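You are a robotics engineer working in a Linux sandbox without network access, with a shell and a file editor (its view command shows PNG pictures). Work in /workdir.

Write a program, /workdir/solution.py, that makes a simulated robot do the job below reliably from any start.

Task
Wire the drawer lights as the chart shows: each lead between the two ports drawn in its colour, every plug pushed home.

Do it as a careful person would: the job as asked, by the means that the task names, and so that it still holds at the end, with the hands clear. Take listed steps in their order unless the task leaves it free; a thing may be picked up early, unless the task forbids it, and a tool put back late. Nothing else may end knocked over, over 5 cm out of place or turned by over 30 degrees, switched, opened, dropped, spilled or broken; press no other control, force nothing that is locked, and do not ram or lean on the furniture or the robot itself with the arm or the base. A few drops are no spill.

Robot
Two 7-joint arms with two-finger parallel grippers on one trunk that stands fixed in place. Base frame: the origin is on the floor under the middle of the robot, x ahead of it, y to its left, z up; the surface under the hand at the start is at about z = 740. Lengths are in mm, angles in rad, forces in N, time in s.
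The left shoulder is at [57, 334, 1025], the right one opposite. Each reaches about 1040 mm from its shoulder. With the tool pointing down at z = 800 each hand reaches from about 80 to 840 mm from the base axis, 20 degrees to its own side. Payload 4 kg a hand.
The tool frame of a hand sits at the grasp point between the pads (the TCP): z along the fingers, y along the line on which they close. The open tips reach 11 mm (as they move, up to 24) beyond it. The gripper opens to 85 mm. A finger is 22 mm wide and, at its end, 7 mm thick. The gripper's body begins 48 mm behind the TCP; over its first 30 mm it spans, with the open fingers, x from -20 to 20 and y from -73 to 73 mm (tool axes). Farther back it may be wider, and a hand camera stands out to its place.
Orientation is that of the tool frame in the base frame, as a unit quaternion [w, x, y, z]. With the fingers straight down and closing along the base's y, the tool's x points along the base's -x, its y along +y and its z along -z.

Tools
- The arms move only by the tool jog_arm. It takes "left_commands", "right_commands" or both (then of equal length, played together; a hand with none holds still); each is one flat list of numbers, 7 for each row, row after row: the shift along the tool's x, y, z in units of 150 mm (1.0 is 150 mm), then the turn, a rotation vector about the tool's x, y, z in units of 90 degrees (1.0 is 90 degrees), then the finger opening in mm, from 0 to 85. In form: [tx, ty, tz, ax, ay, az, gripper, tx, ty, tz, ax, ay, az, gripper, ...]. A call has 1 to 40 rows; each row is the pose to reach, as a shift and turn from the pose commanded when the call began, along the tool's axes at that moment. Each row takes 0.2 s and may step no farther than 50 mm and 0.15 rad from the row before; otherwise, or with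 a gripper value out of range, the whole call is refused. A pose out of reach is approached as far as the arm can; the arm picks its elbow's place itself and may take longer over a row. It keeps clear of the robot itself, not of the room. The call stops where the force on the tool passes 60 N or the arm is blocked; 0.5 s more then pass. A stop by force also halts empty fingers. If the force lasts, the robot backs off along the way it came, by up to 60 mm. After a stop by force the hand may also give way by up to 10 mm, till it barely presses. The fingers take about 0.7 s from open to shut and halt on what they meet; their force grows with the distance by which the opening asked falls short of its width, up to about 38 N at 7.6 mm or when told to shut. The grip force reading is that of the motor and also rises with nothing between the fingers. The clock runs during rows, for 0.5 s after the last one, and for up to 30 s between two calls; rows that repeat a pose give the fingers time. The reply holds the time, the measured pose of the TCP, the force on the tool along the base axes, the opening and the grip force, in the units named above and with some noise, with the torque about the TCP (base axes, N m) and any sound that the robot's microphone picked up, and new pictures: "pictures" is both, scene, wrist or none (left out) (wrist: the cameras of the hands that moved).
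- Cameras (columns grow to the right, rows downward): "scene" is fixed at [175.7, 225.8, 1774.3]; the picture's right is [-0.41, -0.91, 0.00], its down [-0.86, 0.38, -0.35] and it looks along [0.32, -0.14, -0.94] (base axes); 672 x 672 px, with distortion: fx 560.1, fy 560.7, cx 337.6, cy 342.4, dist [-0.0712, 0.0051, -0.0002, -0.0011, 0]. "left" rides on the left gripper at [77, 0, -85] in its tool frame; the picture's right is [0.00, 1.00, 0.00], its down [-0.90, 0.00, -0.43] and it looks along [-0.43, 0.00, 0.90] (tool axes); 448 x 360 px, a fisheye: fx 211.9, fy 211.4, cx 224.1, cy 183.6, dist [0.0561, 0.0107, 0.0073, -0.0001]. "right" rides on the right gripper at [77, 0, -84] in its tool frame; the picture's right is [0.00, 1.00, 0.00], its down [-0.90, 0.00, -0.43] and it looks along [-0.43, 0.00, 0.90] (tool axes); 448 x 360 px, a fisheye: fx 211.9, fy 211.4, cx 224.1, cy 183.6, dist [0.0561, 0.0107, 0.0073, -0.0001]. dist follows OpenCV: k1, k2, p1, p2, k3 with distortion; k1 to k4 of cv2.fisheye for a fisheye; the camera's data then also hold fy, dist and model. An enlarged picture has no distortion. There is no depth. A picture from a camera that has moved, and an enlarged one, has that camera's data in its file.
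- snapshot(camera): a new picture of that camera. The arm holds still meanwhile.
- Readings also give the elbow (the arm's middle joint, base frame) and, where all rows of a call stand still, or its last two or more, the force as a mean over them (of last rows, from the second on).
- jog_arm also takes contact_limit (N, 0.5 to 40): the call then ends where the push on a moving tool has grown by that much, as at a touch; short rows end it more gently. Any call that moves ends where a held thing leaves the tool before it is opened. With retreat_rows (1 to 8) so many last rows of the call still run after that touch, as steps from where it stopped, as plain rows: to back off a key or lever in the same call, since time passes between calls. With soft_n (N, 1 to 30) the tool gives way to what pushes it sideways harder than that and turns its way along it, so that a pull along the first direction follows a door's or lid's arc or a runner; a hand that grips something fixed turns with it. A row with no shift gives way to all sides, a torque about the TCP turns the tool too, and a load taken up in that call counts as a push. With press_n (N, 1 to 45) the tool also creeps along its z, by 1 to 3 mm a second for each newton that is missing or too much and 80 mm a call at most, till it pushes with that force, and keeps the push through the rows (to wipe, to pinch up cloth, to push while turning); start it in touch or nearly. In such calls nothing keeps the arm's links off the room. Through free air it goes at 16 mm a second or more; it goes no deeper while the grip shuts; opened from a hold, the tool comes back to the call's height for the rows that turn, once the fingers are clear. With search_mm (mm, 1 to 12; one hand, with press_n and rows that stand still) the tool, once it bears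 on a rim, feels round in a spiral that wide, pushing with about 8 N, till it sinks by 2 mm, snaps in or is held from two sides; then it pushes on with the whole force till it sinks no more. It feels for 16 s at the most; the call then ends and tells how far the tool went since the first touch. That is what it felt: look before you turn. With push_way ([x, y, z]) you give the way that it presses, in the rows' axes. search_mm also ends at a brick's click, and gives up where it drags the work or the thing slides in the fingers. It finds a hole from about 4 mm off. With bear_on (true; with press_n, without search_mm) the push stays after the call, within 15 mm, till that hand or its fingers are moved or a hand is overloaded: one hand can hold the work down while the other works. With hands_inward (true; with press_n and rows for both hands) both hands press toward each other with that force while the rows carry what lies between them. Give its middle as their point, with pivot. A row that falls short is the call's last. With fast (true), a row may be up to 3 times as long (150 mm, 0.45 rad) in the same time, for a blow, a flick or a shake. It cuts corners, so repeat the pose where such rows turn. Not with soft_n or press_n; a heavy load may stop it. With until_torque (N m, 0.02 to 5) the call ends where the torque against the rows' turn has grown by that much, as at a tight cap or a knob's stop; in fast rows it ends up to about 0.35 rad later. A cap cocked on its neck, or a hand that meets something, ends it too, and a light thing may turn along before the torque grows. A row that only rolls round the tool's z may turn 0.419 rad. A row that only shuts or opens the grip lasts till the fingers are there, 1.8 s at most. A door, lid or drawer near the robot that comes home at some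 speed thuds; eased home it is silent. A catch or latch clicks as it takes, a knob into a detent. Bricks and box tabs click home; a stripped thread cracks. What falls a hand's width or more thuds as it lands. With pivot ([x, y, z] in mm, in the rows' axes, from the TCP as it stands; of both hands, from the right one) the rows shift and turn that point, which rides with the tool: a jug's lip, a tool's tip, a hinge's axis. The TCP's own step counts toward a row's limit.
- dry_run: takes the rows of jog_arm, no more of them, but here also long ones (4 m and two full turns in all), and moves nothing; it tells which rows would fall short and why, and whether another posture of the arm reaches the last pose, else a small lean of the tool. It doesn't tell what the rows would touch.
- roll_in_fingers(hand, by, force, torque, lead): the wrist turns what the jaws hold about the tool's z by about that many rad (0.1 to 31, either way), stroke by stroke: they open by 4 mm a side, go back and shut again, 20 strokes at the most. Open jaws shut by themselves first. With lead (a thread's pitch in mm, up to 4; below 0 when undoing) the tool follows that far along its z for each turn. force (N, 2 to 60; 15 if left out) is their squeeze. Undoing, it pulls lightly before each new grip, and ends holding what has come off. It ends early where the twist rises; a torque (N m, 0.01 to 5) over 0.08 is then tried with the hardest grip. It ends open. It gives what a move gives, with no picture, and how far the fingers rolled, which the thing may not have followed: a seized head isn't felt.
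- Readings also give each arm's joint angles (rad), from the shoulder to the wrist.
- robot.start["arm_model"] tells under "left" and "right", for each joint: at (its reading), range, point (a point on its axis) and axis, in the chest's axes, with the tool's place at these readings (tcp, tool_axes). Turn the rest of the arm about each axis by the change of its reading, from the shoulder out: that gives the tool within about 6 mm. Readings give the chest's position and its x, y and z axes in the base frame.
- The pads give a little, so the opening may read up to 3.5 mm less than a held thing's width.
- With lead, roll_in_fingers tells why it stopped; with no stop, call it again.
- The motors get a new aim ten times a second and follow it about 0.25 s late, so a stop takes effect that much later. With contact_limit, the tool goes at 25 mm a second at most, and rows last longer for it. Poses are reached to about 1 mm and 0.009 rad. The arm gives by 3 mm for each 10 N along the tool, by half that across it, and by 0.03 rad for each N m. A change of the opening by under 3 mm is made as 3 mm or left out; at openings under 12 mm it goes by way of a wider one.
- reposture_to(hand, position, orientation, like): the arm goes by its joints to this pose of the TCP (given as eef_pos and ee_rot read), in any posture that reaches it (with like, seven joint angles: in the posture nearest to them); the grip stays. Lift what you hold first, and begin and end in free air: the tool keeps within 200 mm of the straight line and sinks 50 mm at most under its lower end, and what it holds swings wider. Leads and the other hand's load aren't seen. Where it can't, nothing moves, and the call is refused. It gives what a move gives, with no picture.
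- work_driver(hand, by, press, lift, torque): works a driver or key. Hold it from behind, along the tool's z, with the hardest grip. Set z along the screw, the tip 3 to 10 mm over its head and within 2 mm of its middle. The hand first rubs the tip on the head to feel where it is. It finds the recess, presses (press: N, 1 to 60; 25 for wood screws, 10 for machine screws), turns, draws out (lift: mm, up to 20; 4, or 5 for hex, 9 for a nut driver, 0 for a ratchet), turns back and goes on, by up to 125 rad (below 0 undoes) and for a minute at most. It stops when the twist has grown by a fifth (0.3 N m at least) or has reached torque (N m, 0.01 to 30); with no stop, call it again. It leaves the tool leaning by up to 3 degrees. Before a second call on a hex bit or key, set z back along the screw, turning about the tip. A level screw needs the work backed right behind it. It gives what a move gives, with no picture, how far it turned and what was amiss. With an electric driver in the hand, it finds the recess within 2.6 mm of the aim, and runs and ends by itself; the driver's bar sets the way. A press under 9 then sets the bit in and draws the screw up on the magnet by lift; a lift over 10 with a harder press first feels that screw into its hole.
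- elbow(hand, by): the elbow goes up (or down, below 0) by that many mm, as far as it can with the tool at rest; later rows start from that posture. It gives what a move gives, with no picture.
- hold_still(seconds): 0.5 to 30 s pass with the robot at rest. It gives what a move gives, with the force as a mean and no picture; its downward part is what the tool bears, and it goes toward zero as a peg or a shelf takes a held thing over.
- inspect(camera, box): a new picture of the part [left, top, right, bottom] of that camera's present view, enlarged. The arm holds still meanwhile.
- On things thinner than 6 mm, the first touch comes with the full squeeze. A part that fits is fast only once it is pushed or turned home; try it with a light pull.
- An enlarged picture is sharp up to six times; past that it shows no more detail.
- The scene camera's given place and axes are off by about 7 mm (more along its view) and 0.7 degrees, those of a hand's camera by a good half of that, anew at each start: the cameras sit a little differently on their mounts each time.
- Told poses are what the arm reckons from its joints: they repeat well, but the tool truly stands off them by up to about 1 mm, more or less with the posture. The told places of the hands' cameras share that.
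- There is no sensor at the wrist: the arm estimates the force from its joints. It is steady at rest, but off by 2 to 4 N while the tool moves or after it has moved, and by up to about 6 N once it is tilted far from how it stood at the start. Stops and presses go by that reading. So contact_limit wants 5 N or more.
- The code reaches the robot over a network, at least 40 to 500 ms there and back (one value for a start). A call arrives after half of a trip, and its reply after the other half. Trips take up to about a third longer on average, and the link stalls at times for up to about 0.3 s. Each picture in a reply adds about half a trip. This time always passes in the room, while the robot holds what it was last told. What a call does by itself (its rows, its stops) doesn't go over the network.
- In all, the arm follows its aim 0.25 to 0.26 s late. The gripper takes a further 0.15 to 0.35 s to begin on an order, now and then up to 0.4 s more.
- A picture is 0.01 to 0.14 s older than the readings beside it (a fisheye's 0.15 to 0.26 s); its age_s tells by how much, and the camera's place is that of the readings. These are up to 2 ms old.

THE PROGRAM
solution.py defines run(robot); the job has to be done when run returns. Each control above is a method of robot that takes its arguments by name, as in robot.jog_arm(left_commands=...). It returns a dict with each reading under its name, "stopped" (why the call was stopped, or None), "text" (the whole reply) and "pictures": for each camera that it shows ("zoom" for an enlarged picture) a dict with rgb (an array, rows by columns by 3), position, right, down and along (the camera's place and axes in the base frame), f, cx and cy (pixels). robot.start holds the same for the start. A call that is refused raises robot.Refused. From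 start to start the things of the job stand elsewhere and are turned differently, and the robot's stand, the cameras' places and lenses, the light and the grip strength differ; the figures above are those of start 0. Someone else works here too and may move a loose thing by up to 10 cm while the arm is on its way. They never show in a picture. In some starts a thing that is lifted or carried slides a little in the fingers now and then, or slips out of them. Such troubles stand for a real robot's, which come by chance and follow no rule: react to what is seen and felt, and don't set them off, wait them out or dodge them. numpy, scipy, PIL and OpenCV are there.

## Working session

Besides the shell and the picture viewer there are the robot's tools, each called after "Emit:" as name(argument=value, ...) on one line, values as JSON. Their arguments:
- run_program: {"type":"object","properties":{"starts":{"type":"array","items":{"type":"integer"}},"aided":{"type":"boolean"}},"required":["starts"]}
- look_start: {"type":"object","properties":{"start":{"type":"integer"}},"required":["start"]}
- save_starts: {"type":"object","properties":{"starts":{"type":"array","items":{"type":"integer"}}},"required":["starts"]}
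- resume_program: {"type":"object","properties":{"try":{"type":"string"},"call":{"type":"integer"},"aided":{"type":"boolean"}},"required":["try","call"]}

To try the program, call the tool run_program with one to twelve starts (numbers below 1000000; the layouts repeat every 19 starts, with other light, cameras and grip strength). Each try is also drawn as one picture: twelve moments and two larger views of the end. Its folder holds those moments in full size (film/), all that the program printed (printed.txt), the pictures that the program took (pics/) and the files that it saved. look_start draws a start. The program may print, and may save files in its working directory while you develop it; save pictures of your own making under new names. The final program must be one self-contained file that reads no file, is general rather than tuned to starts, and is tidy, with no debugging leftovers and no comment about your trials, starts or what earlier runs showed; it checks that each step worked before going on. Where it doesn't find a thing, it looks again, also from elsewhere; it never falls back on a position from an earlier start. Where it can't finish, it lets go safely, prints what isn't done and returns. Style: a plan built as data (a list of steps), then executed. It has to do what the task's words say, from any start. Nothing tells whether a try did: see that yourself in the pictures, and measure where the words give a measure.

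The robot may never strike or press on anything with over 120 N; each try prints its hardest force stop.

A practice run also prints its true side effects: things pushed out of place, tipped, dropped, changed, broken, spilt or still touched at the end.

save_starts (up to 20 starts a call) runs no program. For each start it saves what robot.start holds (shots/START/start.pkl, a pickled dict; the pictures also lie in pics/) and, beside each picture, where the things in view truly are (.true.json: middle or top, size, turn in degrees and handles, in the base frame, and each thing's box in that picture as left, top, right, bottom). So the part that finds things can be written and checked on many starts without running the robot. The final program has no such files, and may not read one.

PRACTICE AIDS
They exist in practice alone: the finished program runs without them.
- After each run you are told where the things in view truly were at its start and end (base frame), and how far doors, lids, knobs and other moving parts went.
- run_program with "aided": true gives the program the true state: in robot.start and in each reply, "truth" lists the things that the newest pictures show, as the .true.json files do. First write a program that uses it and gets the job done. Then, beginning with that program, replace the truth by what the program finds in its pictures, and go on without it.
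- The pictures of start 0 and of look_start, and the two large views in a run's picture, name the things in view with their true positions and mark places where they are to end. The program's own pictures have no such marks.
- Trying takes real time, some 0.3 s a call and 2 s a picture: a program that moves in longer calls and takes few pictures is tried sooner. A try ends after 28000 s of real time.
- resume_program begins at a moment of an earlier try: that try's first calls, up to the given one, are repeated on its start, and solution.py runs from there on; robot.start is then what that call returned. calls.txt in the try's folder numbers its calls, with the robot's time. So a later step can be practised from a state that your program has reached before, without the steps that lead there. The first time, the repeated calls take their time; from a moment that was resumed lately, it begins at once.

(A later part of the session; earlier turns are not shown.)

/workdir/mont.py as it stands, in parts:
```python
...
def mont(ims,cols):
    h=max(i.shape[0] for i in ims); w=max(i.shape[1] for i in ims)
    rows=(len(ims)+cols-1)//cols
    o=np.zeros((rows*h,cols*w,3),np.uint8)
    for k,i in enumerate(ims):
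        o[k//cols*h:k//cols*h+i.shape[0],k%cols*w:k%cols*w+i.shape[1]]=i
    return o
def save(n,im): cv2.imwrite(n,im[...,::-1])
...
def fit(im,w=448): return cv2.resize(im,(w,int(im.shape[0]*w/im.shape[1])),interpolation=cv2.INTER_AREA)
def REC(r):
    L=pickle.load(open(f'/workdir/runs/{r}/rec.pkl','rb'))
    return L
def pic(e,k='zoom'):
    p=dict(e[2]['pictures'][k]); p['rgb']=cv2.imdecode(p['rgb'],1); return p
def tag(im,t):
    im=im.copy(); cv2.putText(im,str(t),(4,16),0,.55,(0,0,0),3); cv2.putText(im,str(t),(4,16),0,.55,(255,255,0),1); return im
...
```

```bash
cd /workdir && grep -A3 "^\[\(68[0-8]\|74[0-6]\|46[0-6]\)\]" runs/015_start6/dev.txt | grep "grasp z\|in hand\|opening" | cut -c1-150; python -c "
from mont import *
L=REC('015_start6')
idx=[i for i in (208,213,427,453,457,579,584,628,633,658,662,677,688,737,746,757) ]
save('v/a.png',mont([fit(tag(pic(L[i])['rgb'],i),400) for i in idx],4))"
```

```text
[460]   grasp z 777.7 shift 0.0
[465]   opening 0.0 held [-2.8 -0.  17.9] [-0.996  0.001  0.088] [ 0.2 -0.3  0.2]
[680]   grasp z 768.3 shift 0.0
[685]   opening 12.7 held [-2.1  0.  25. ] [-1.     0.     0.004] [ 0.5 -1.1  2.9]
[688]   in hand [-7.2  0.2 24.7] [-1.    -0.007  0.001] tip [-28.8   0.   24.7] 1.0 12.7
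[740]   grasp z 768.3 shift 0.0
[743]   opening 12.7 held [-1.8 -0.1 19.8] [-0.97   0.006  0.245] [ 1.4 -0.2  1.4]
[746]   in hand [-1.3  0.2 19.7] [-0.97  -0.001  0.244] tip [-22.2   0.1  24.9] 0.06 12.7
```

View /workdir/v/a.png

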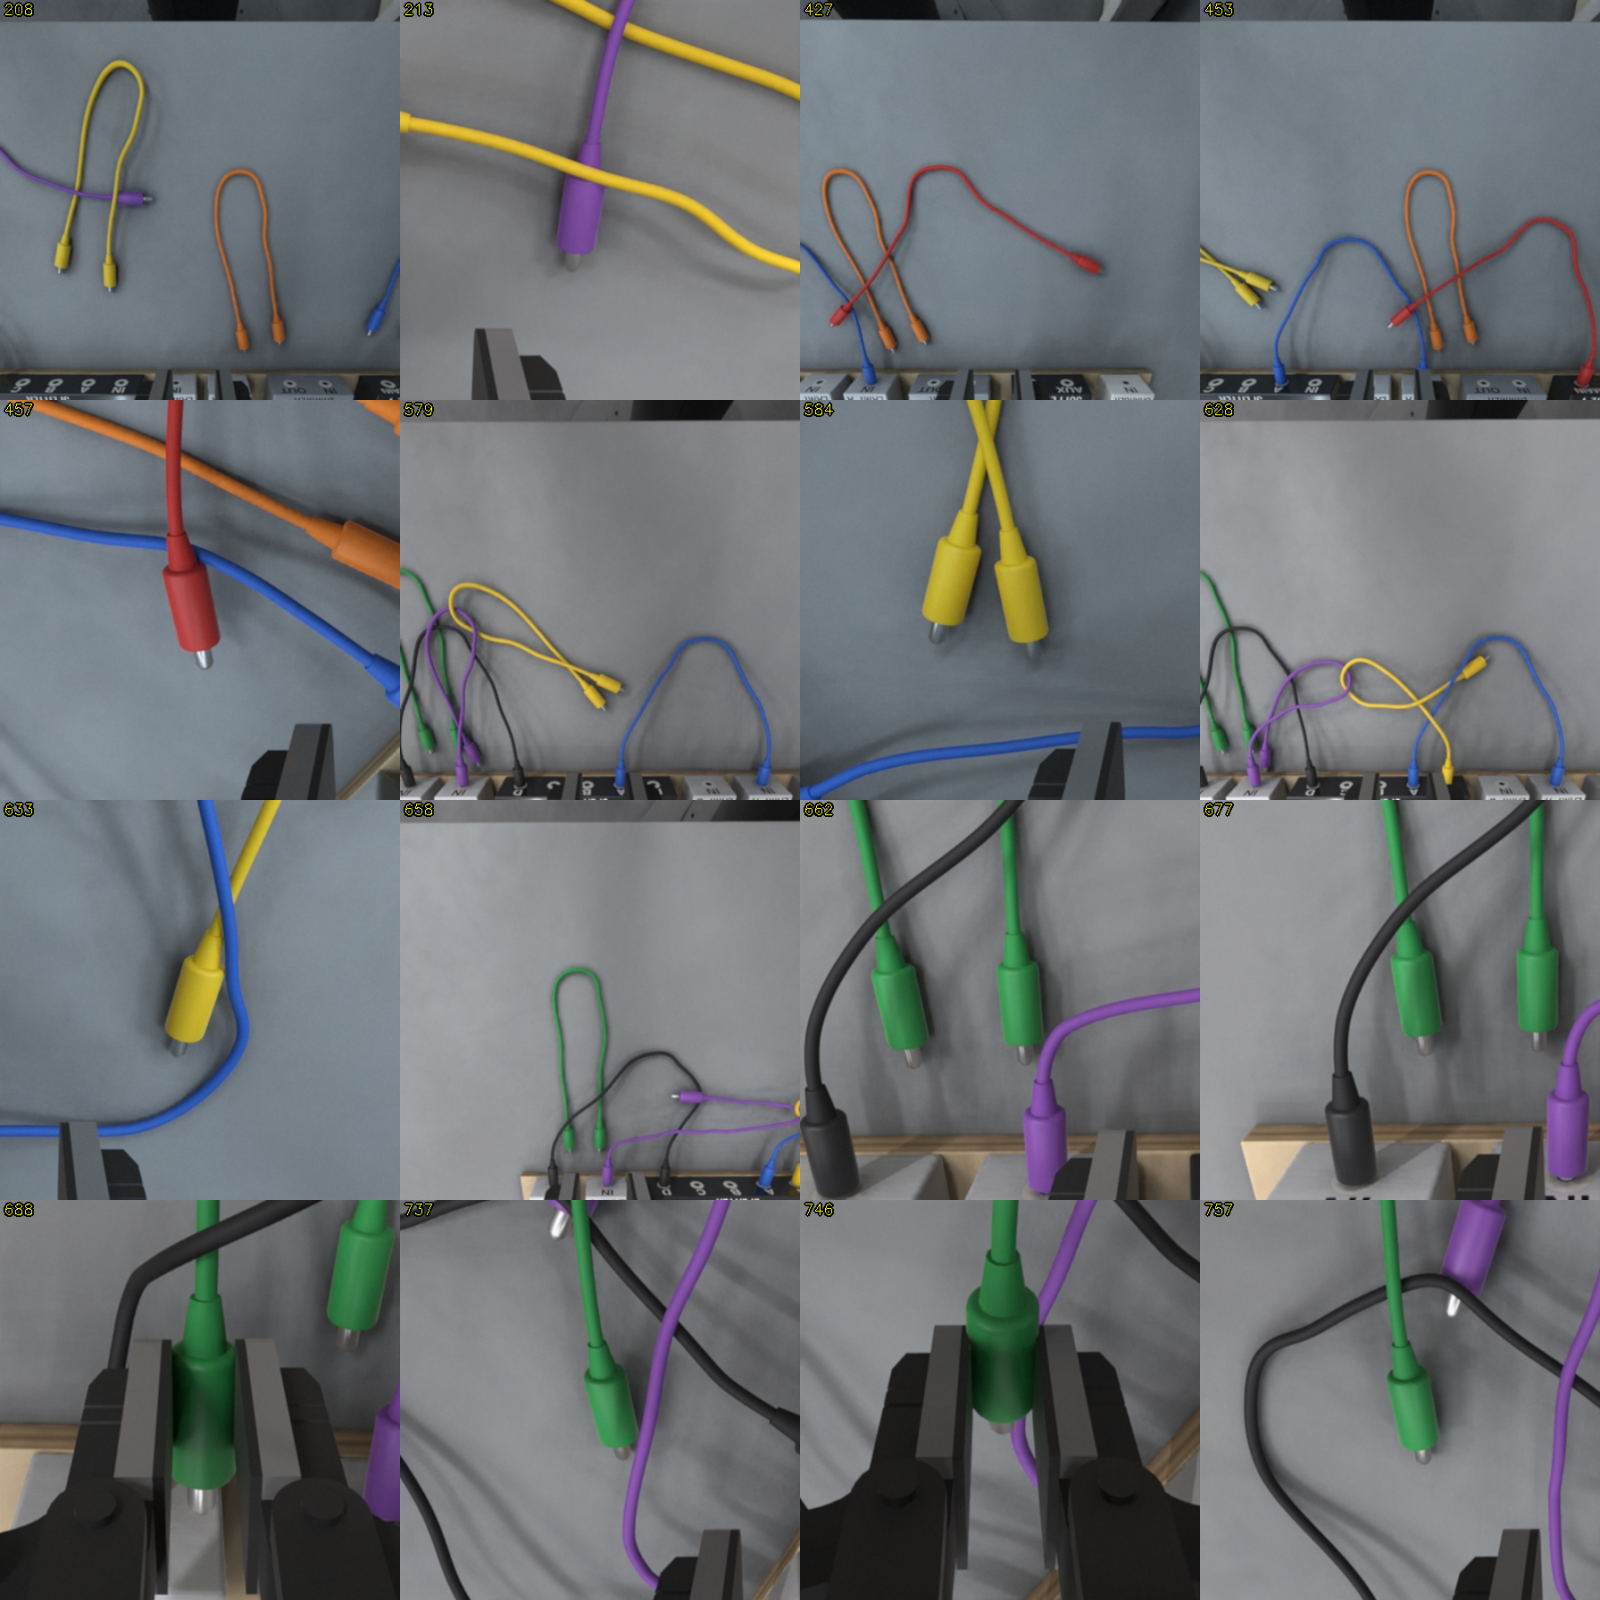

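```bash
cd /workdir && ls && wc -l src/*.py && cat build.sh resume.sh
```

```text
base.py
build.sh
calls.py
dev_rec.py
e1.py
e2.py
e3.py
e4.py
e5.py
e6.py
e7.py
e8.py
lib.py
mont.py
pics
resume.sh
runs
shots
solution.py
src
start0
sub.py
t1.py
t2.py
t3.py
t4.py
t5.py
t6.py
t7.py
t8.py
v
x1.py
x2.py
x3.py
x4.py
  119 src/a_head.py
  161 src/b_arm.py
  158 src/c_ports.py
   71 src/d_colour.py
  176 src/e_plugs.py
  167 src/f_hand.py
  244 src/g_job.py
 1096 total
cd /workdir; cat src/[a-g]_*.py > lib.py; cat src/[a-g]_*.py $1 dev_rec.py > solution.py; python -c "import ast;ast.parse(open('solution.py').read())"
# resume.sh RUN CALL experiment.py
cd /workdir; python -c "
import pickle,base64
print('STATE=',base64.b64encode(pickle.load(open('runs/$1/states.pkl','rb'))[$2]))" > /tmp/state.py; cat $3 >> /tmp/state.py; sh build.sh /tmp/state.py
```

```bash
cd /workdir && cat src/a_head.py src/b_arm.py
```

```text
"""Wire the drawer lights as the chart shows.

The hand cameras are calibrated on the ports of the rail, the chart is read, and a plan (a list of
steps) is made from it.  For each port a plug of its colour is then found, picked from the table,
measured in the fingers, aimed at the port, pushed home and checked.

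Lengths are in mm, forces in N and angles in degrees.
"""
import itertools
from collections import Counter, namedtuple

import cv2
import numpy as np
from scipy import ndimage
from scipy.optimize import least_squares
from scipy.spatial.transform import Rotation

UP = np.array([0.0, 0.0, 1.0])
TABLE_Z = 740.0
PORT_HEIGHT = 34.0                    # of the ports over the table
HOLE_RADIUS, RING_RADIUS = 3.3, 7.7   # a port is a dark hole in a pale ring


class Trouble(Exception):
    """A step did not work; it may be tried again."""


# ---------------------------------------------------------------- geometry

def unit(v):
    return v / np.linalg.norm(v, axis=-1, keepdims=True)


def wrap(angle):
    return (angle + 180.0) % 360.0 - 180.0


def heading(yaw, rise=0.0):
    """The direction that is turned left from x by yaw and climbs by rise."""
    yaw, rise = np.radians([yaw, rise])
    return np.array([np.cos(yaw) * np.cos(rise), np.sin(yaw) * np.cos(rise), np.sin(rise)])


def yaw_of(v):
    return float(np.degrees(np.arctan2(v[1], v[0])))


def rise_of(v):
    return float(np.degrees(np.arctan2(v[2], np.hypot(v[0], v[1]))))


class Pose(namedtuple("Pose", "at yaw pitch roll", defaults=(0.0, 0.0, 0.0))):
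    """A pose of the tool.  With no angles the fingers point down and the camera looks along x;
    pitch swings the fingertips forward, roll swings them to the left."""

    @property
    def axes(self):
        turn = Rotation.from_euler("ZXY", [self.yaw, self.roll, -self.pitch], degrees=True)
        return turn.as_matrix() @ np.diag([-1.0, 1.0, -1.0])

    def shifted(self, by):
        return self._replace(at=self.at + by)

    def at_height(self, z):
        return self._replace(at=np.array([self.at[0], self.at[1], z]))

    def toward(self, other, part):
        return Pose(*(a + part * (b - a) for a, b in zip(self, other)))

    def putting(self, point, where):
        """The same orientation, placed so that a point of the tool frame lies at where."""
        return self._replace(at=np.asarray(where, float) - self.axes @ point)


def read_pose(position, quaternion):
    w, x, y, z = quaternion
    axes = Rotation.from_quat([x, y, z, w]).as_matrix() @ np.diag([-1.0, 1.0, -1.0])
    yaw, roll, pitch = Rotation.from_matrix(axes).as_euler("ZXY", degrees=True)
    return Pose(np.array(position, float), yaw, -pitch, roll)


class View:
    """An enlarged picture and its pinhole camera, corrected by the error of the camera's mount."""

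    def __init__(self, picture, mount):
        self.picture = picture
        self.rgb = picture["rgb"]
        told = np.array([picture["right"], picture["down"], picture["along"]], float).T
        self.at = np.array(picture["position"], float) + told @ mount[:3]
        self.axes = told @ Rotation.from_rotvec(mount[3:], degrees=True).as_matrix()
        self.f = picture["f"]
        self.middle = np.array([picture["cx"], picture["cy"]]) - 0.5

    def project(self, points):
        local = (points - self.at) @ self.axes
        return self.middle + self.f * local[..., :2] / np.maximum(local[..., 2:], 1e-3)

    def rays(self, pixels):
        flat = (np.asarray(pixels, float) - self.middle) / self.f
        return unit(np.concatenate([flat, np.ones_like(flat[..., :1])], axis=-1) @ self.axes.T)

    def on_plane(self, pixels, point, normal):
        rays = self.rays(pixels)
        return self.at + rays * (((point - self.at) @ normal) / (rays @ normal))[..., None]

    def sees(self, points):
        pixels = self.project(points)
        return np.all((pixels >= 0) & (pixels <= np.array(self.rgb.shape[1::-1]) - 1), axis=-1)

    def sees_past_fingers(self, points):
        local = (points - self.at) @ self.axes
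        return self.sees(points) & (local[..., 1] < 0.09 * local[..., 2])

    def sample(self, image, points):
        """The values of an image of this view at a two-dimensional array of points in space."""
        pixels = self.project(points).astype(np.float32)
        return cv2.remap(image, pixels[..., 0], pixels[..., 1], cv2.INTER_LINEAR,
                         borderMode=cv2.BORDER_REPLICATE)


# ---------------------------------------------------------------- the arms

class Arm:
    """One arm with its gripper and its camera."""

    WRIST = 310.0                  # from the TCP back to the middle of the wrist
    REACH = (265.0, 700.0)         # comfortable distances from the shoulder to the wrist

    def __init__(self, robot, name):
        self.robot, self.name = robot, name
        self.side = 1.0 if name == "left" else -1.0
        self.reply = robot.start
        self.aim = read_pose(self.reading("eef_pos"), self.reading("ee_rot"))
        self.grip = 85.0
        self.heard = ""
        self.mount = np.zeros(6)
        self.home = Pose(np.array([400.0, self.side * 330.0, TABLE_Z + 300.0]))
        self.shoulder = np.array(robot.start["chest position"]) + robot.start["arm_model"][name]["point"][1]
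        self.lens = robot.start["pictures"][name]
        lens_axes = np.array([self.lens["right"], self.lens["down"], self.lens["along"]]).T
        self.camera_at = (self.lens["position"] - self.aim.at) @ self.aim.axes
        self.camera_axes = self.aim.axes.T @ lens_axes

    def reading(self, what):
        return self.reply[f"{self.name}_{what}"]

    @property
    def pose(self):
        pose = read_pose(self.reading("eef_pos"), self.reading("ee_rot"))
        return pose._replace(yaw=self.aim.yaw + wrap(pose.yaw - self.aim.yaw))

    def overreach(self, pose):
        """By how far a pose lies outside the arm's comfortable reach."""
        span = np.linalg.norm(pose.at - self.WRIST * pose.axes[:, 2] - self.shoulder)
        return max(0.0, self.REACH[0] - span, span - self.REACH[1])

    def commands(self, poses):
        """The rows for these poses.  They count from the pose last commanded."""
        axes, rows = self.aim.axes, []
        for pose in poses:
            turn = Rotation.from_matrix(axes.T @ pose.axes).as_rotvec(degrees=True)
            rows += [*((pose.at - self.aim.at) @ axes / 150.0), *(turn / 90.0), self.grip]
        return {f"{self.name}_commands": [float(value) for value in rows]}

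    def rows_through(self, stations, step, turn_step=8.0):
        rows, last = [], self.aim
        for pose in stations:
            turn = sum(abs(a - b) for a, b in zip(last[1:], pose[1:]))
            count = int(np.ceil(max(np.linalg.norm(pose.at - last.at) / step, turn / turn_step, 1)))
            rows += [last.toward(pose, (k + 1) / count) for k in range(count)]
            last = pose
        return rows

    def can_reach(self, *stations):
        reply = self.robot.dry_run(**self.commands(self.rows_through(stations, 150.0, 45.0)))
        return "fall short" not in reply["text"]

    def jog(self, poses, **options):
        """Run these rows and tell whether they ran to their end."""
        for first in range(0, len(poses), 40):
            rows = poses[first:first + 40]
            self.reply = self.robot.jog_arm(**self.commands(rows), **options)
            self.heard += "".join(line for line in self.reply["text"].splitlines() if line.startswith("heard"))
            self.aim = rows[-1]
            if self.reply["stopped"]:
                self.aim = rows[len(rows) // 2]
                self.aim = self.pose
                return False
        return True

    def move(self, *stations, step=45.0, grip=None, wait=1, **options):
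        """Go through the stations and make sure that the last one is reached."""
        self.grip = self.grip if grip is None else grip
        if not self.jog(self.rows_through(stations, step) + [stations[-1]] * wait, **options):
            raise Trouble(f"the {self.name} arm was stopped: {self.reply['stopped']}")
        pose = self.pose
        off = Rotation.from_matrix(pose.axes.T @ self.aim.axes).magnitude()
        if np.linalg.norm(pose.at - self.aim.at) > 4.0 or off > 0.04:
            self.aim = pose
            raise Trouble(f"the {self.name} arm fell short of {np.round(stations[-1].at)}")
        self.aim = self.aim.toward(pose, 0.3)

    def settle(self, pose, point=np.zeros(3), **options):
        """Move to a pose and trim it, until this point of the tool is where it should be."""
        for _ in range(3):
            self.move(pose, **options)
            self.aim = self.pose
            if np.linalg.norm(self.aim.at - pose.at + (self.aim.axes - pose.axes) @ point) < 0.45:
                return

        self.grip = opening
        self.jog([self.aim] * 3)
        return self.reading("opening")

    def route(self, pose, over=TABLE_Z + 120.0):
        """The stations on the way to a pose, over the things on the table."""
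        if np.linalg.norm((pose.at - self.aim.at)[:2]) < 15.0 and abs(pose.yaw - self.aim.yaw) < 15.0:
            return [pose]
        return [end.at_height(over) for end in (self.aim, pose) if end.at[2] < over] + [pose]

    def travel(self, pose, over=TABLE_Z + 120.0, grip=None):
        self.move(*self.route(pose, over), grip=grip)

    def park(self):
        if np.linalg.norm(self.aim.at - self.home.at) > 10.0:
            self.travel(self.home)

    def take_working_posture(self):
        """Turn the wrist over, so that the tool can swivel far to both sides.  That is done with
        the tool nearly in line with the forearm, where it hardly moves the hand."""
        for pitch, x in ((32.0, 500.0), (40.0, 540.0), (25.0, 460.0), (36.0, 560.0)):
            pose = Pose(np.array([x, self.side * 300.0, TABLE_Z + 220.0]), pitch=pitch)
            self.travel(pose)
            qx, qy, qz, qw = Rotation.from_matrix(pose.axes).as_quat()
            try:
                self.reply = self.robot.reposture_to(
                    hand=self.name, position=[float(v) for v in pose.at], orientation=[qw, qx, qy, qz],
                    like=[self.side * 0.5, 0.25, self.side * 0.5, 2.2, self.side * 2.4, -0.3, self.side * 0.7])
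            except self.robot.Refused:
                continue
            self.aim = self.pose
            self.travel(self.home)
            joints = self.reading("joint angles")
            if joints[1] > 0.0 > joints[5] and self.side * joints[4] > 0.0:
                return
        self.travel(self.home)

    def facing(self, target, distance, pose, dip=0.0):
        """The pose with that orientation from which the camera sees the target at that distance,
        dip degrees under the middle of its picture."""
        sight = self.camera_axes @ np.array([0.0, np.sin(np.radians(dip)), np.cos(np.radians(dip))])
        return pose.putting(self.camera_at + self.mount_shift + distance * sight, target)

    @property
    def mount_shift(self):
        return self.camera_axes @ self.mount[:3]

    def zoom(self, box):
        self.reply = self.robot.hold_still(seconds=0.7)
        picture = self.robot.inspect(camera=self.name, box=[float(v) for v in box])["pictures"]["zoom"]
        return View(picture, self.mount)

    def zoom_ahead(self, left, top, right, bottom):
        """An enlarged picture of a box whose sides are given from the middle of the lens."""
        x, y = self.lens["cx"], self.lens["cy"]
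        return self.zoom([x + left, max(y + top, 0.0), x + right, y + bottom])

    def look_at(self, target, radius):
        """An enlarged picture of what lies within the radius round the target."""
        pose, lens = self.pose, self.lens
        x, y, z = ((target - pose.at) @ pose.axes - self.camera_at - self.mount_shift) @ self.camera_axes
        angle = np.arctan2(np.hypot(x, y), z)
        bent = angle * (1.0 + sum(k * angle ** (2 * n + 2) for n, k in enumerate(lens["dist"])))
        middle = np.array([lens["cx"], lens["cy"]]) + lens["f"] * bent * unit(np.array([x, y]) + 1e-9)
        half = max(37.0, lens["f"] * np.arctan2(radius, np.linalg.norm([x, y, z])))
        size = np.array(lens["rgb"].shape[1::-1]) - 1.0
        middle = np.clip(middle, 20.0, size - 20.0)
        return self.zoom([*np.maximum(middle - half, 0.0), *np.minimum(middle + half, size)])
```

```bash
cd /workdir && cat src/f_hand.py
```

```text
# ---------------------------------------------------------------- handling one plug

FINGERTIP = 24.0          # how far the nearly shut fingers reach beyond the TCP
NARROW = 20.0             # the opening with which the fingers go round a plug
GRIP_BACK = 3.0           # the fingers take the barrel this far behind its middle
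CARRY_HEIGHT = 60.0       # of a carried plug over the table
PIN = PIN_TIP - BARREL
PUSHES = (22.0, 34.0, 45.0)

Grasp = namedtuple("Grasp", "arm yaw pitch roll")


def grasp_pose(plug, grasp, table, clearance=1.3):
    """The pose that takes a plug from above, the fingertips this far over the table."""
    pose = Pose(None, grasp.yaw + wrap(plug.yaw - grasp.yaw), grasp.pitch)
    corner = 11.0 * np.sin(np.radians(abs(grasp.pitch)))
    tip_z = max(table + clearance + corner, plug.at[2] - 6.0)
    spot = plug.at - GRIP_BACK * heading(plug.yaw)
    return pose.putting(np.array([0.0, 0.0, FINGERTIP]), np.array([spot[0], spot[1], tip_z]))


def measure_loose(grasp, guess, rail):
    """Look at a loose plug from above, from two places.  Returns it and a map of its surroundings."""
    arm = grasp.arm
    above = grasp_pose(guess, grasp, rail.table).shifted(100.0 * UP)
    sides = [above.shifted(way * heading(guess.yaw + 90.0)) for way in (55.0, -55.0)]
    arm.travel(min(sides, key=lambda pose: arm.overreach(pose) + 0.01 * abs(pose.at[1] - arm.shoulder[1] / 2.0)), grip=NARROW)
    first = arm.look_at(guess.at, 62.0)
    flat = TableMap(first, rail, guess.at, guess.yaw, 70, 70)
    found = [plug for plug, _ in find_plugs(flat, guess.colour, 0.8) if np.linalg.norm(plug.at - guess.at) < 25.0]
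    if not found:
        raise Trouble(f"no {guess.colour} plug lies where it was seen")
    plug, quality = fit_plug(found[0], [first], [0.02, 0.02, 20.0, 0.02, 10.0])
    print('  first', plug.at.round(1), round(plug.yaw, 1), round(quality, 2), 'guess', guess.at.round(), round(guess.yaw))  # dev
    if abs(wrap(plug.yaw - guess.yaw)) > 40.0 or quality < 0.4:
        raise Trouble(f"the {guess.colour} plug does not lie as it seemed")
    arm.move(grasp_pose(plug, grasp, rail.table).shifted(48.0 * UP))
    second = arm.look_at(plug.at, 36.0)
    plug, quality = fit_plug(plug, [first, second], [0.02, 0.02, 0.1, 0.02, 0.2])
    print('  plug', plug.at.round(1), round(plug.yaw, 1), round(rise_of(plug.axis), 1), round(quality, 2), np.round(flat.clutter(plug)), 'over table', round(plug.at[2] - rail.table - BARREL_RADIUS, 1))  # dev
    if plug.at[2] - rail.table - BARREL_RADIUS < 1.2 and abs(rise_of(plug.axis)) < 3.5:
        resting = Plug(plug.colour, np.array([*plug.at[:2], rail.table + BARREL_RADIUS]), heading(plug.yaw))
        plug, quality = fit_plug(resting, [second], [0.02, 0.02, 1000.0, 0.02, 1000.0])
    if quality < 0.45 or not -2.0 < plug.at[2] - rail.table - BARREL_RADIUS < 25.0:
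        raise Trouble(f"the {guess.colour} plug could not be measured")
    return plug, TableMap(first, rail, plug.at, plug.yaw, 70, 70)


def landing_place(flat, plug, rail):
    """How far ahead of their grip the fingers should come down, to comb a cable off the barrel."""
    ahead, aside = flat.near(plug)
    cables = flat.cables_round(plug)

    def cost(shift):
        under = np.abs(ahead + GRIP_BACK - shift) < 13.0
        cramped = rail.before(plug.at + shift * plug.axis) < 30.0
        return (3.0 * cables[under & (aside < 10.0)].sum() + cables[under & (aside < 19.0)].sum()
                + 0.5 * abs(shift) + 30.0 * (shift < 0.0) + 1000.0 * cramped)

    return min(np.arange(-45.0, 40.0, 3.0), key=cost)


def pick(grasp, guess, rail):
    """Take a plug from the table and lift it.  Returns the plug in the frame of the tool."""
    arm = grasp.arm
    plug, flat = measure_loose(grasp, guess, rail)
    over, beside = flat.clutter(plug)
    pose = grasp_pose(plug, grasp, rail.table, 1.3 if beside < 12.0 else 4.3)
    forward = heading(plug.yaw)
    shift = landing_place(flat, plug, rail) if over > 8.0 else 0.0
    print('  grasp z', pose.at[2].round(1), 'shift', shift)  # dev
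    landing = pose.shifted(shift * forward)
    arm.settle(landing.shifted(20.0 * UP), np.array([0.0, 0.0, FINGERTIP]))
    arm.move(landing, step=3.0, contact_limit=9.0)
    if shift:
        arm.move(*([pose.shifted(12.0 * forward)] if shift < 0.0 else []), pose, step=4.0, contact_limit=9.0)
    held = plug.into(arm.pose)
    opening = arm.set_grip(0.0)
    print('  opening', opening, 'held', held.at.round(1), held.axis.round(3), (arm.pose.at - pose.at).round(1))  # dev
    if not 11.0 < opening < 14.5:
        arm.set_grip(NARROW + 4.0)
        raise Trouble(f"the fingers shut to {opening:.0f} mm, not on the {plug.colour} plug alone")
    held = Plug(plug.colour, held.at * [1.0, 0.0, 1.0], unit(held.axis * [1.0, 0.0, 1.0]))
    back = pose.shifted(2.0 * UP - (15.0 if over > 8.0 else 0.0) * forward)
    arm.move(back, back.shifted((rail.table + CARRY_HEIGHT - plug.at[2]) * UP), step=5.0, contact_limit=10.0)
    return measure_held(arm, held, arm.look_at(held.out_of(arm.pose).at, 36.0))


def measure_held(arm, held, view):
    """The plug in the frame of the tool, as this picture shows it."""
    plug, quality = fit_plug(held.out_of(arm.pose), [view], [0.3, 0.3, 4.0, 2.0, 10.0], flanks=False)
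    now = plug.into(arm.pose)
    print('  in hand', now.at.round(1), now.axis.round(3), 'tip', now.tip.round(1), round(quality, 2), arm.reading('opening'))  # dev
    if quality < 0.3 or arm.reading("opening") < 10.0 or np.linalg.norm((now.tip - held.tip)[[0, 2]]) > 3.0:
        raise Trouble(f"the {held.colour} plug has shifted in the fingers")
    return now


def level_pose(held, yaw, roll):
    """The orientation in which the held plug lies level and points along yaw."""
    return Pose(None, yaw, float(np.degrees(np.arcsin(held.axis[2]))), roll)


def carry(arm, held, pose, rail):
    """Take the held plug to above a pose, slowly, and stop if its lead snags."""
    rise = rail.table + CARRY_HEIGHT - held.out_of(pose).at[2]
    arm.move(pose.shifted(rise * UP), step=20.0, contact_limit=12.0)


def aim_at_port(arm, held, port, pose, rail):
    """Hold the plug before the port and look at both.  Returns the plug and the port as seen."""
    arm.move(pose.putting(held.tip, port - 12.0 * rail.inward), step=5.0, contact_limit=12.0)
    view = arm.look_at(port - 25.0 * rail.inward, 42.0)
    held = measure_held(arm, held, view)
    grey = cv2.GaussianBlur(view.rgb.astype(np.float32).mean(axis=2), (0, 0), 0.8)
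    hole = hole_middle(view, grey, port, rail.inward)
    print('  hole off', (hole - port).round(2), port_likeness(view, grey, hole[None], rail.inward).round(2))  # dev
    return held, hole if np.linalg.norm(hole - port) < 2.5 else port


def push_in(arm, held, hole, pose, rail):
    """Feel the pin into the hole and push, harder only while it is inside.  Tells whether it snapped home."""
    arm.settle(pose.putting(held.tip, hole - 3.5 * rail.inward + 0.3 * UP), held.tip, step=4.0, contact_limit=12.0)
    arm.heard = ""
    for force in PUSHES:
        arm.jog([arm.aim] * 5, press_n=force, search_mm=4.0, push_way=[float(v) for v in rail.inward @ arm.aim.axes])
        arm.aim = arm.pose
        depth = (held.out_of(arm.pose).tip - hole) @ rail.inward
        print('  push', force, 'depth', (held.out_of(arm.pose).tip - hole).round(1), arm.reading('contact_force'), arm.heard, arm.reply['clock'], (arm.reply['stopped'] or '')[30:90])  # dev
        if "snap" in arm.heard or depth < 1.5:
            break
    return "snap" in arm.heard


def insert(grasp, held, port, rail):
    """Carry the held plug to its port, push it home and let it go."""
    arm = grasp.arm
    pose = level_pose(held, rail.yaw, grasp.roll)
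    carry(arm, held, pose.putting(held.tip, port - 25.0 * rail.inward), rail)
    for up in (0.0, 2.0, -2.0):
        held, hole = aim_at_port(arm, held, port, pose, rail)
        pose = level_pose(held, rail.yaw, grasp.roll)
        if push_in(arm, held, hole + up * UP, pose, rail):
            arm.set_grip(NARROW + 2.0)
            arm.move(arm.aim.shifted(-50.0 * arm.aim.axes[:, 2]), step=10.0)
            return
        arm.move(arm.aim.shifted(-22.0 * rail.inward), step=3.0)
    raise Trouble(f"the {held.colour} plug did not go into its port")


def is_home(arm, colour, port, rail):
    """Whether a picture shows a plug of that colour in the port, its barrel against the face."""
    home = Plug(colour, port - BARREL * rail.inward, rail.inward)
    plug, quality = fit_plug(home, [arm.look_at(home.at, 36.0)], [0.02, 0.5, 30.0, 5.0, 30.0])
    print('  home?', colour, (plug.at - home.at).round(1), round(quality, 2))  # dev
    return quality > 0.4 and (home.at - plug.at) @ rail.inward < 2.0


def put_down(arm, rail):
    """Lower what the fingers hold onto the table, clear of the rail, let it go and rise."""
    pose = arm.pose
    pose = pose.shifted(-max(0.0, 110.0 - rail.before(pose.at)) * rail.inward)
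    arm.jog(arm.rows_through([pose, pose._replace(roll=0.0)], 4.0), contact_limit=25.0)
    arm.jog(arm.rows_through([arm.aim.at_height(rail.table + FINGERTIP + 3.0)], 3.0), contact_limit=6.0)
    arm.set_grip(NARROW + 4.0)
    arm.move(arm.aim.at_height(rail.table + 100.0), step=15.0)
```

```bash
cd /workdir && cat src/g_job.py
```

```text
# ---------------------------------------------------------------- the job

Port = namedtuple("Port", "at colour")
Step = namedtuple("Step", "what action arguments tries")


class Job:
    """What is known of the scene, and the actions that the plan's steps name."""

    def __init__(self, robot):
        self.left, self.right = self.arms = [Arm(robot, "left"), Arm(robot, "right")]
        self.rail = None
        self.holes = {}           # arm name: the ports that this arm's camera saw
        self.ports = []           # from left to right
        self.wired = set()        # numbers of the ports that hold their plug
        self.loose = []           # the loose plugs, as last seen
        self.failures = []        # where picking went wrong

    def use(self, arm):
        """Get the other arm out of the way."""
        for other in self.arms:
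            if other is not arm:
                other.park()
        return arm

    def arm_for(self, along):
        return self.use(self.left if along > 0.0 else self.right)

    def port_seen_by(self, arm, number):
        at = self.ports[number].at
        return min(self.holes[arm.name] + [at], key=lambda hole: abs(np.linalg.norm(hole - at) - 0.0) - 5.0 * (hole is not at))

    def ready_arms(self):
        for arm in self.arms:
            arm.travel(arm.home)
        for arm in self.arms:
            arm.take_working_posture()

    def calibrate(self, arm):
        """Find the ports with this arm's camera, and the table's height with its fingertips."""
        sightings = survey_rail(self.use(arm))
        self.rail = Rail(calibrate(arm, *sightings))
        flat = self.look_over(arm.side * 150.0)
        covered = cv2.GaussianBlur(np.max(list(flat.shares.values()), axis=0), (0, 0), 15.0)
        middle = self.rail.place(60.0, arm.side * 150.0, 0.0)
        cost = covered + 1e-4 * np.linalg.norm(flat.points - middle, axis=-1) + (self.rail.before(flat.points) < 45.0)
        spot = Pose(flat.points[np.unravel_index(cost.argmin(), cost.shape)], self.rail.yaw)
        arm.travel(spot.at_height(self.rail.table + FINGERTIP + 12.0), grip=0.0)
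        if arm.jog(arm.rows_through([spot.at_height(self.rail.table + FINGERTIP - 10.0)], 1.5), contact_limit=6.0):
            raise Trouble("the table was not felt")
        table = arm.pose.at[2] - FINGERTIP
        arm.move(spot.at_height(table + 120.0), grip=NARROW)
        print(arm.name, 'table seen', self.rail.table.round(1), 'felt', table.round(1), arm.mount.round(2))  # dev
        if abs(table - self.rail.table) > 6.0:
            raise Trouble("the fingers met something other than the table")
        self.holes[arm.name] = calibrate(arm, *sightings, table + PORT_HEIGHT)
        print(arm.name, 'mount', arm.mount.round(2), np.array(sorted(self.holes[arm.name], key=lambda p: -p[1])).round(1).T)  # dev

    def read_chart(self):
        """Join the ports that the two cameras saw and give each the colour that the chart shows."""
        seen = sorted(self.holes["left"] + self.holes["right"], key=lambda hole: -hole[1])
        gaps = np.nonzero(np.linalg.norm(np.diff(seen, axis=0), axis=1) > 10.0)[0] + 1
        holes = [group.mean(axis=0) for group in np.split(np.array(seen), gaps)]
        self.rail = rail = Rail(holes)
        middle = (rail.along(holes[0]) + rail.along(holes[-1])) / 2.0
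        for shift, distance in ((0, 450), (-90, 430), (90, 430), (0, 520), (-170, 480), (170, 480)):
            along = middle + shift
            arm = self.arm_for(along - 120.0)
            arm.travel(arm.facing(rail.place(-200.0, along, 130.0), distance, Pose(None, rail.yaw, 35.0), dip=-8.0), grip=85.0)
            order = chart_order(arm.zoom_ahead(-120, -154, 120, 86), len(holes))
            if order:
                self.ports = [Port(hole, colour) for hole, colour in zip(holes, order)]
                print('chart', order)  # dev
                return
        raise Trouble(f"no chart with {len(holes)} ports was found")

    def look_over(self, along, before=125.0, height=245.0):
        """Map the table from above and bring the list of loose plugs up to date."""
        arm, rail = self.arm_for(along), self.rail
        pose = Pose(rail.place(before, along, height), rail.yaw)
        while arm.overreach(pose):
            pose = pose.shifted(10.0 * unit((arm.home.at + [60.0, 0.0, 0.0] - pose.at) * [1.0, 1.0, 0.0]))
        arm.travel(pose, grip=NARROW)
        flat = TableMap(arm.zoom_ahead(-110, -184, 110, 36), rail, rail.place(175.0, along, BARREL_RADIUS), rail.yaw, 175, 200)
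        self.loose = [plug for plug in self.loose if not flat.shows(plug.at)]
        self.loose += [plug for colour in COLOURS for plug, _ in find_plugs(flat, colour, 1.0) if flat.shows(plug.at)]
        return flat

    def stations(self, shift=0.0):
        """Places along the rail from which the whole table is seen."""
        first, last = (self.rail.along(self.ports[n].at) for n in (0, -1))
        return np.clip(np.linspace(first - 50.0, last + 50.0, 4) + shift, last - 60.0, first + 40.0)

    def map_leads(self):
        for along in self.stations():
            self.look_over(along)
        print('loose', [(p.colour, *p.at[:2].round().tolist(), round(p.yaw)) for p in self.loose])  # dev

    def ports_of(self, colour):
        return [number for number, port in enumerate(self.ports) if port.colour == colour]

    def lead_order(self):
        """The order in which wired leads come to lie on the fewest plugs that are still loose."""
        def buried(upper, lower):
            left, right = (self.rail.along(self.ports[n].at) for n in self.ports_of(upper))
            return sum(right - 30.0 < self.rail.along(plug.at) < left + 30.0 and self.rail.before(plug.at) < 210.0
                       for plug in self.loose if plug.colour == lower)

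        colours = list(dict.fromkeys(port.colour for port in self.ports))
        cost = {pair: buried(*pair) for pair in itertools.permutations(colours, 2)}
        return min(itertools.permutations(colours), key=lambda order: sum(map(cost.get, itertools.combinations(order, 2))))

    def find(self, colour):
        """The loose plugs of a colour and a map that shows them: first where they should be, then everywhere."""
        rail = self.rail
        known = [rail.along(plug.at) for plug in self.loose if plug.colour == colour]
        tied = [rail.along(self.ports[n].at) for n in self.ports_of(colour) if n in self.wired]
        expected = np.mean(known or tied or [0.0])
        expected = np.clip(expected, tied[0] - 240.0, tied[0] + 240.0) if tied else expected
        looks = [(expected, 125.0, 1.0)]
        for shift, before, least in ((0.0, 125.0, 1.0), (90.0, 70.0, 0.85), (-90.0, 170.0, 0.7)):
            looks += [(along, before, least) for along in sorted(self.stations(shift), key=lambda a: abs(a - expected))]
        for along, before, least in looks:
            flat = self.look_over(along, before)
            found = [(plug, score) for plug, score in find_plugs(flat, colour, least) if flat.shows(plug.at, 14.0)]
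            print(' find', colour, round(along), [(*p.at[:2].round().tolist(), round(p.yaw), round(s, 2), *np.round(flat.clutter(p)).tolist()) for p, s in found])  # dev
            found = [(plug, score) for plug, score in found if self.failed_at(plug) < 3]
            if found:
                return found[:3], flat
        raise Trouble(f"no loose {colour} plug was found")

    def failed_at(self, plug):
        return sum(other.colour == plug.colour and np.linalg.norm(other.at - plug.at) < 10.0 for other in self.failures)

    def ways(self, plug, target):
        """The grasps that take a plug to a target for its tip: (cost, grasp, stations to check)."""
        for arm, pitch, turn in itertools.product(self.arms, (0.0, 6.0, 12.0, -6.0, -12.0), (0.0, 360.0, -360.0)):
            grasp = Grasp(arm, plug.yaw + turn, pitch, 0.0)
            low = grasp_pose(plug, grasp, self.rail.table)
            if abs(grasp.yaw) > 215.0 or arm.overreach(low) or arm.overreach(low.shifted(100.0 * UP)) > 15.0:
                continue
            for roll in -arm.side * np.array([0.0, 8.0, 16.0, 24.0]):
                end = Pose(None, self.rail.yaw, pitch, roll).putting(plug.into(low).tip, target + PIN * self.rail.inward)
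                if not arm.overreach(end):
                    cost = 0.8 * abs(pitch) + 0.3 * abs(roll) + 0.1 * max(abs(grasp.yaw) - 70.0, 0.0) - 0.005 * arm.side * end.at[1]
                    yield cost, grasp._replace(roll=roll), [low, low.shifted(55.0 * UP), end.shifted(25.0 * UP), end]
                    break

    def choose(self, colour):
        """The best next move for a lead: a plug, its grasp and its port (None: only nearer to the middle)."""
        found, flat = self.find(colour)
        rail, options = self.rail, []
        numbers = [n for n in self.ports_of(colour) if n not in self.wired]
        for plug, score in found:
            over, beside = flat.clutter(plug)
            awkward = min(over, 40.0) + 0.1 * min(beside, 100.0) + 25.0 * self.failed_at(plug) + 100.0 * max(1.15 - score, 0.0)
            others = [other for other, _ in found if other is not plug]
            for number in numbers:
                target = self.ports[number].at
                untidy = 0.0
                if others and len(numbers) == 2:
                    on_left = (plug.at - others[0].at) @ heading(plug.yaw + 90.0) > 0.0
                    untidy = 8.0 * (on_left != (number == numbers[0])) + 6.0 * (on_left != (rail.along(target - plug.at) > 0.0))
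                options += [(cost + awkward + untidy, plug, grasp, number, path) for cost, grasp, path in self.ways(plug, target)]
            middle = rail.place(150.0, 0.0, PORT_HEIGHT)
            options += [(cost + awkward + 60.0, plug, grasp, None, path) for cost, grasp, path in self.ways(plug, middle)]
        for _, plug, grasp, number, path in sorted(options, key=lambda option: option[0]):
            arm = self.use(grasp.arm)
            if arm.can_reach(*arm.route(path[0]), *path[1:]):
                return plug, grasp, number
        self.failures += [plug for plug, _ in found]
        raise Trouble(f"the {colour} plug is out of reach")

    def plug_in(self, colour, count):
        """Go on with a lead until so many of its plugs are home."""
        while len(self.wired.intersection(self.ports_of(colour))) < count:
            plug, grasp, number = self.choose(colour)
            print(' take', colour, plug.at.round(), grasp.arm.name, np.round(grasp[1:]), 'port', number, 'clock', grasp.arm.reply['clock'])  # dev
            self.failures.append(plug)
            held = pick(grasp, plug, self.rail)
            self.failures.pop()
            self.loose = [other for other in self.loose if np.linalg.norm(other.at - plug.at) > 10.0]
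            if number is None:
                spot = self.rail.place(150.0, 0.0, CARRY_HEIGHT)
                carry(grasp.arm, held, level_pose(held, self.rail.yaw, 0.0).putting(held.at, spot), self.rail)
                put_down(grasp.arm, self.rail)
                self.loose.append(Plug(colour, spot, self.rail.inward))
                raise Trouble("the plug was laid down for a new grasp")
            insert(grasp, held, self.port_seen_by(grasp.arm, number), self.rail)
            self.wired.add(number)
            is_home(grasp.arm, colour, self.port_seen_by(grasp.arm, number), self.rail)

    def clear_hands(self):
        for arm in self.arms:
            arm.park()

    def recover(self):
        """Put down whatever is held and lift the hands off the work."""
        for arm in self.arms:
            if arm.grip == 0.0 and arm.reading("opening") > 2.0:
                put_down(arm, self.rail)
            elif arm.aim.at[2] < TABLE_Z + 100.0:
                arm.grip = max(arm.grip, NARROW)
                arm.jog(arm.rows_through([arm.aim.at_height(TABLE_Z + 110.0)], 15.0))
                arm.aim = arm.pose


def first_steps(job):
    return [Step("readying the arms", job.ready_arms, (), 2),
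            Step("finding the ports with the left hand", job.calibrate, (job.left,), 3),
            Step("finding the ports with the right hand", job.calibrate, (job.right,), 3),
            Step("reading the chart", job.read_chart, (), 2),
            Step("finding the leads", job.map_leads, (), 2)]


def wiring_steps(job):
    steps = [Step(f"plug {count} of the {colour} lead", job.plug_in, (colour, count), 8)
             for colour in job.lead_order() for count in (1, 2)]
    return steps + [Step("clearing the hands", job.clear_hands, (), 2)]


def execute(job, plan):
    """Run the steps in order, each until it works or its tries are used up.  Returns those not done."""
    undone = []
    for step in plan:
        print('STEP', step.what)  # dev
        for _ in range(step.tries):
            try:
                step.action(*step.arguments)
                break
            except Trouble as trouble:
                print(f"{step.what}: {trouble}")
                job.recover()
        else:
            undone.append(step.what)
    return undone


def run(robot):
    job = Job(robot)
    undone = execute(job, first_steps(job))
    undone = undone or execute(job, wiring_steps(job))
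    print("Not done: " + "; ".join(undone) if undone else "All leads are wired.")
```

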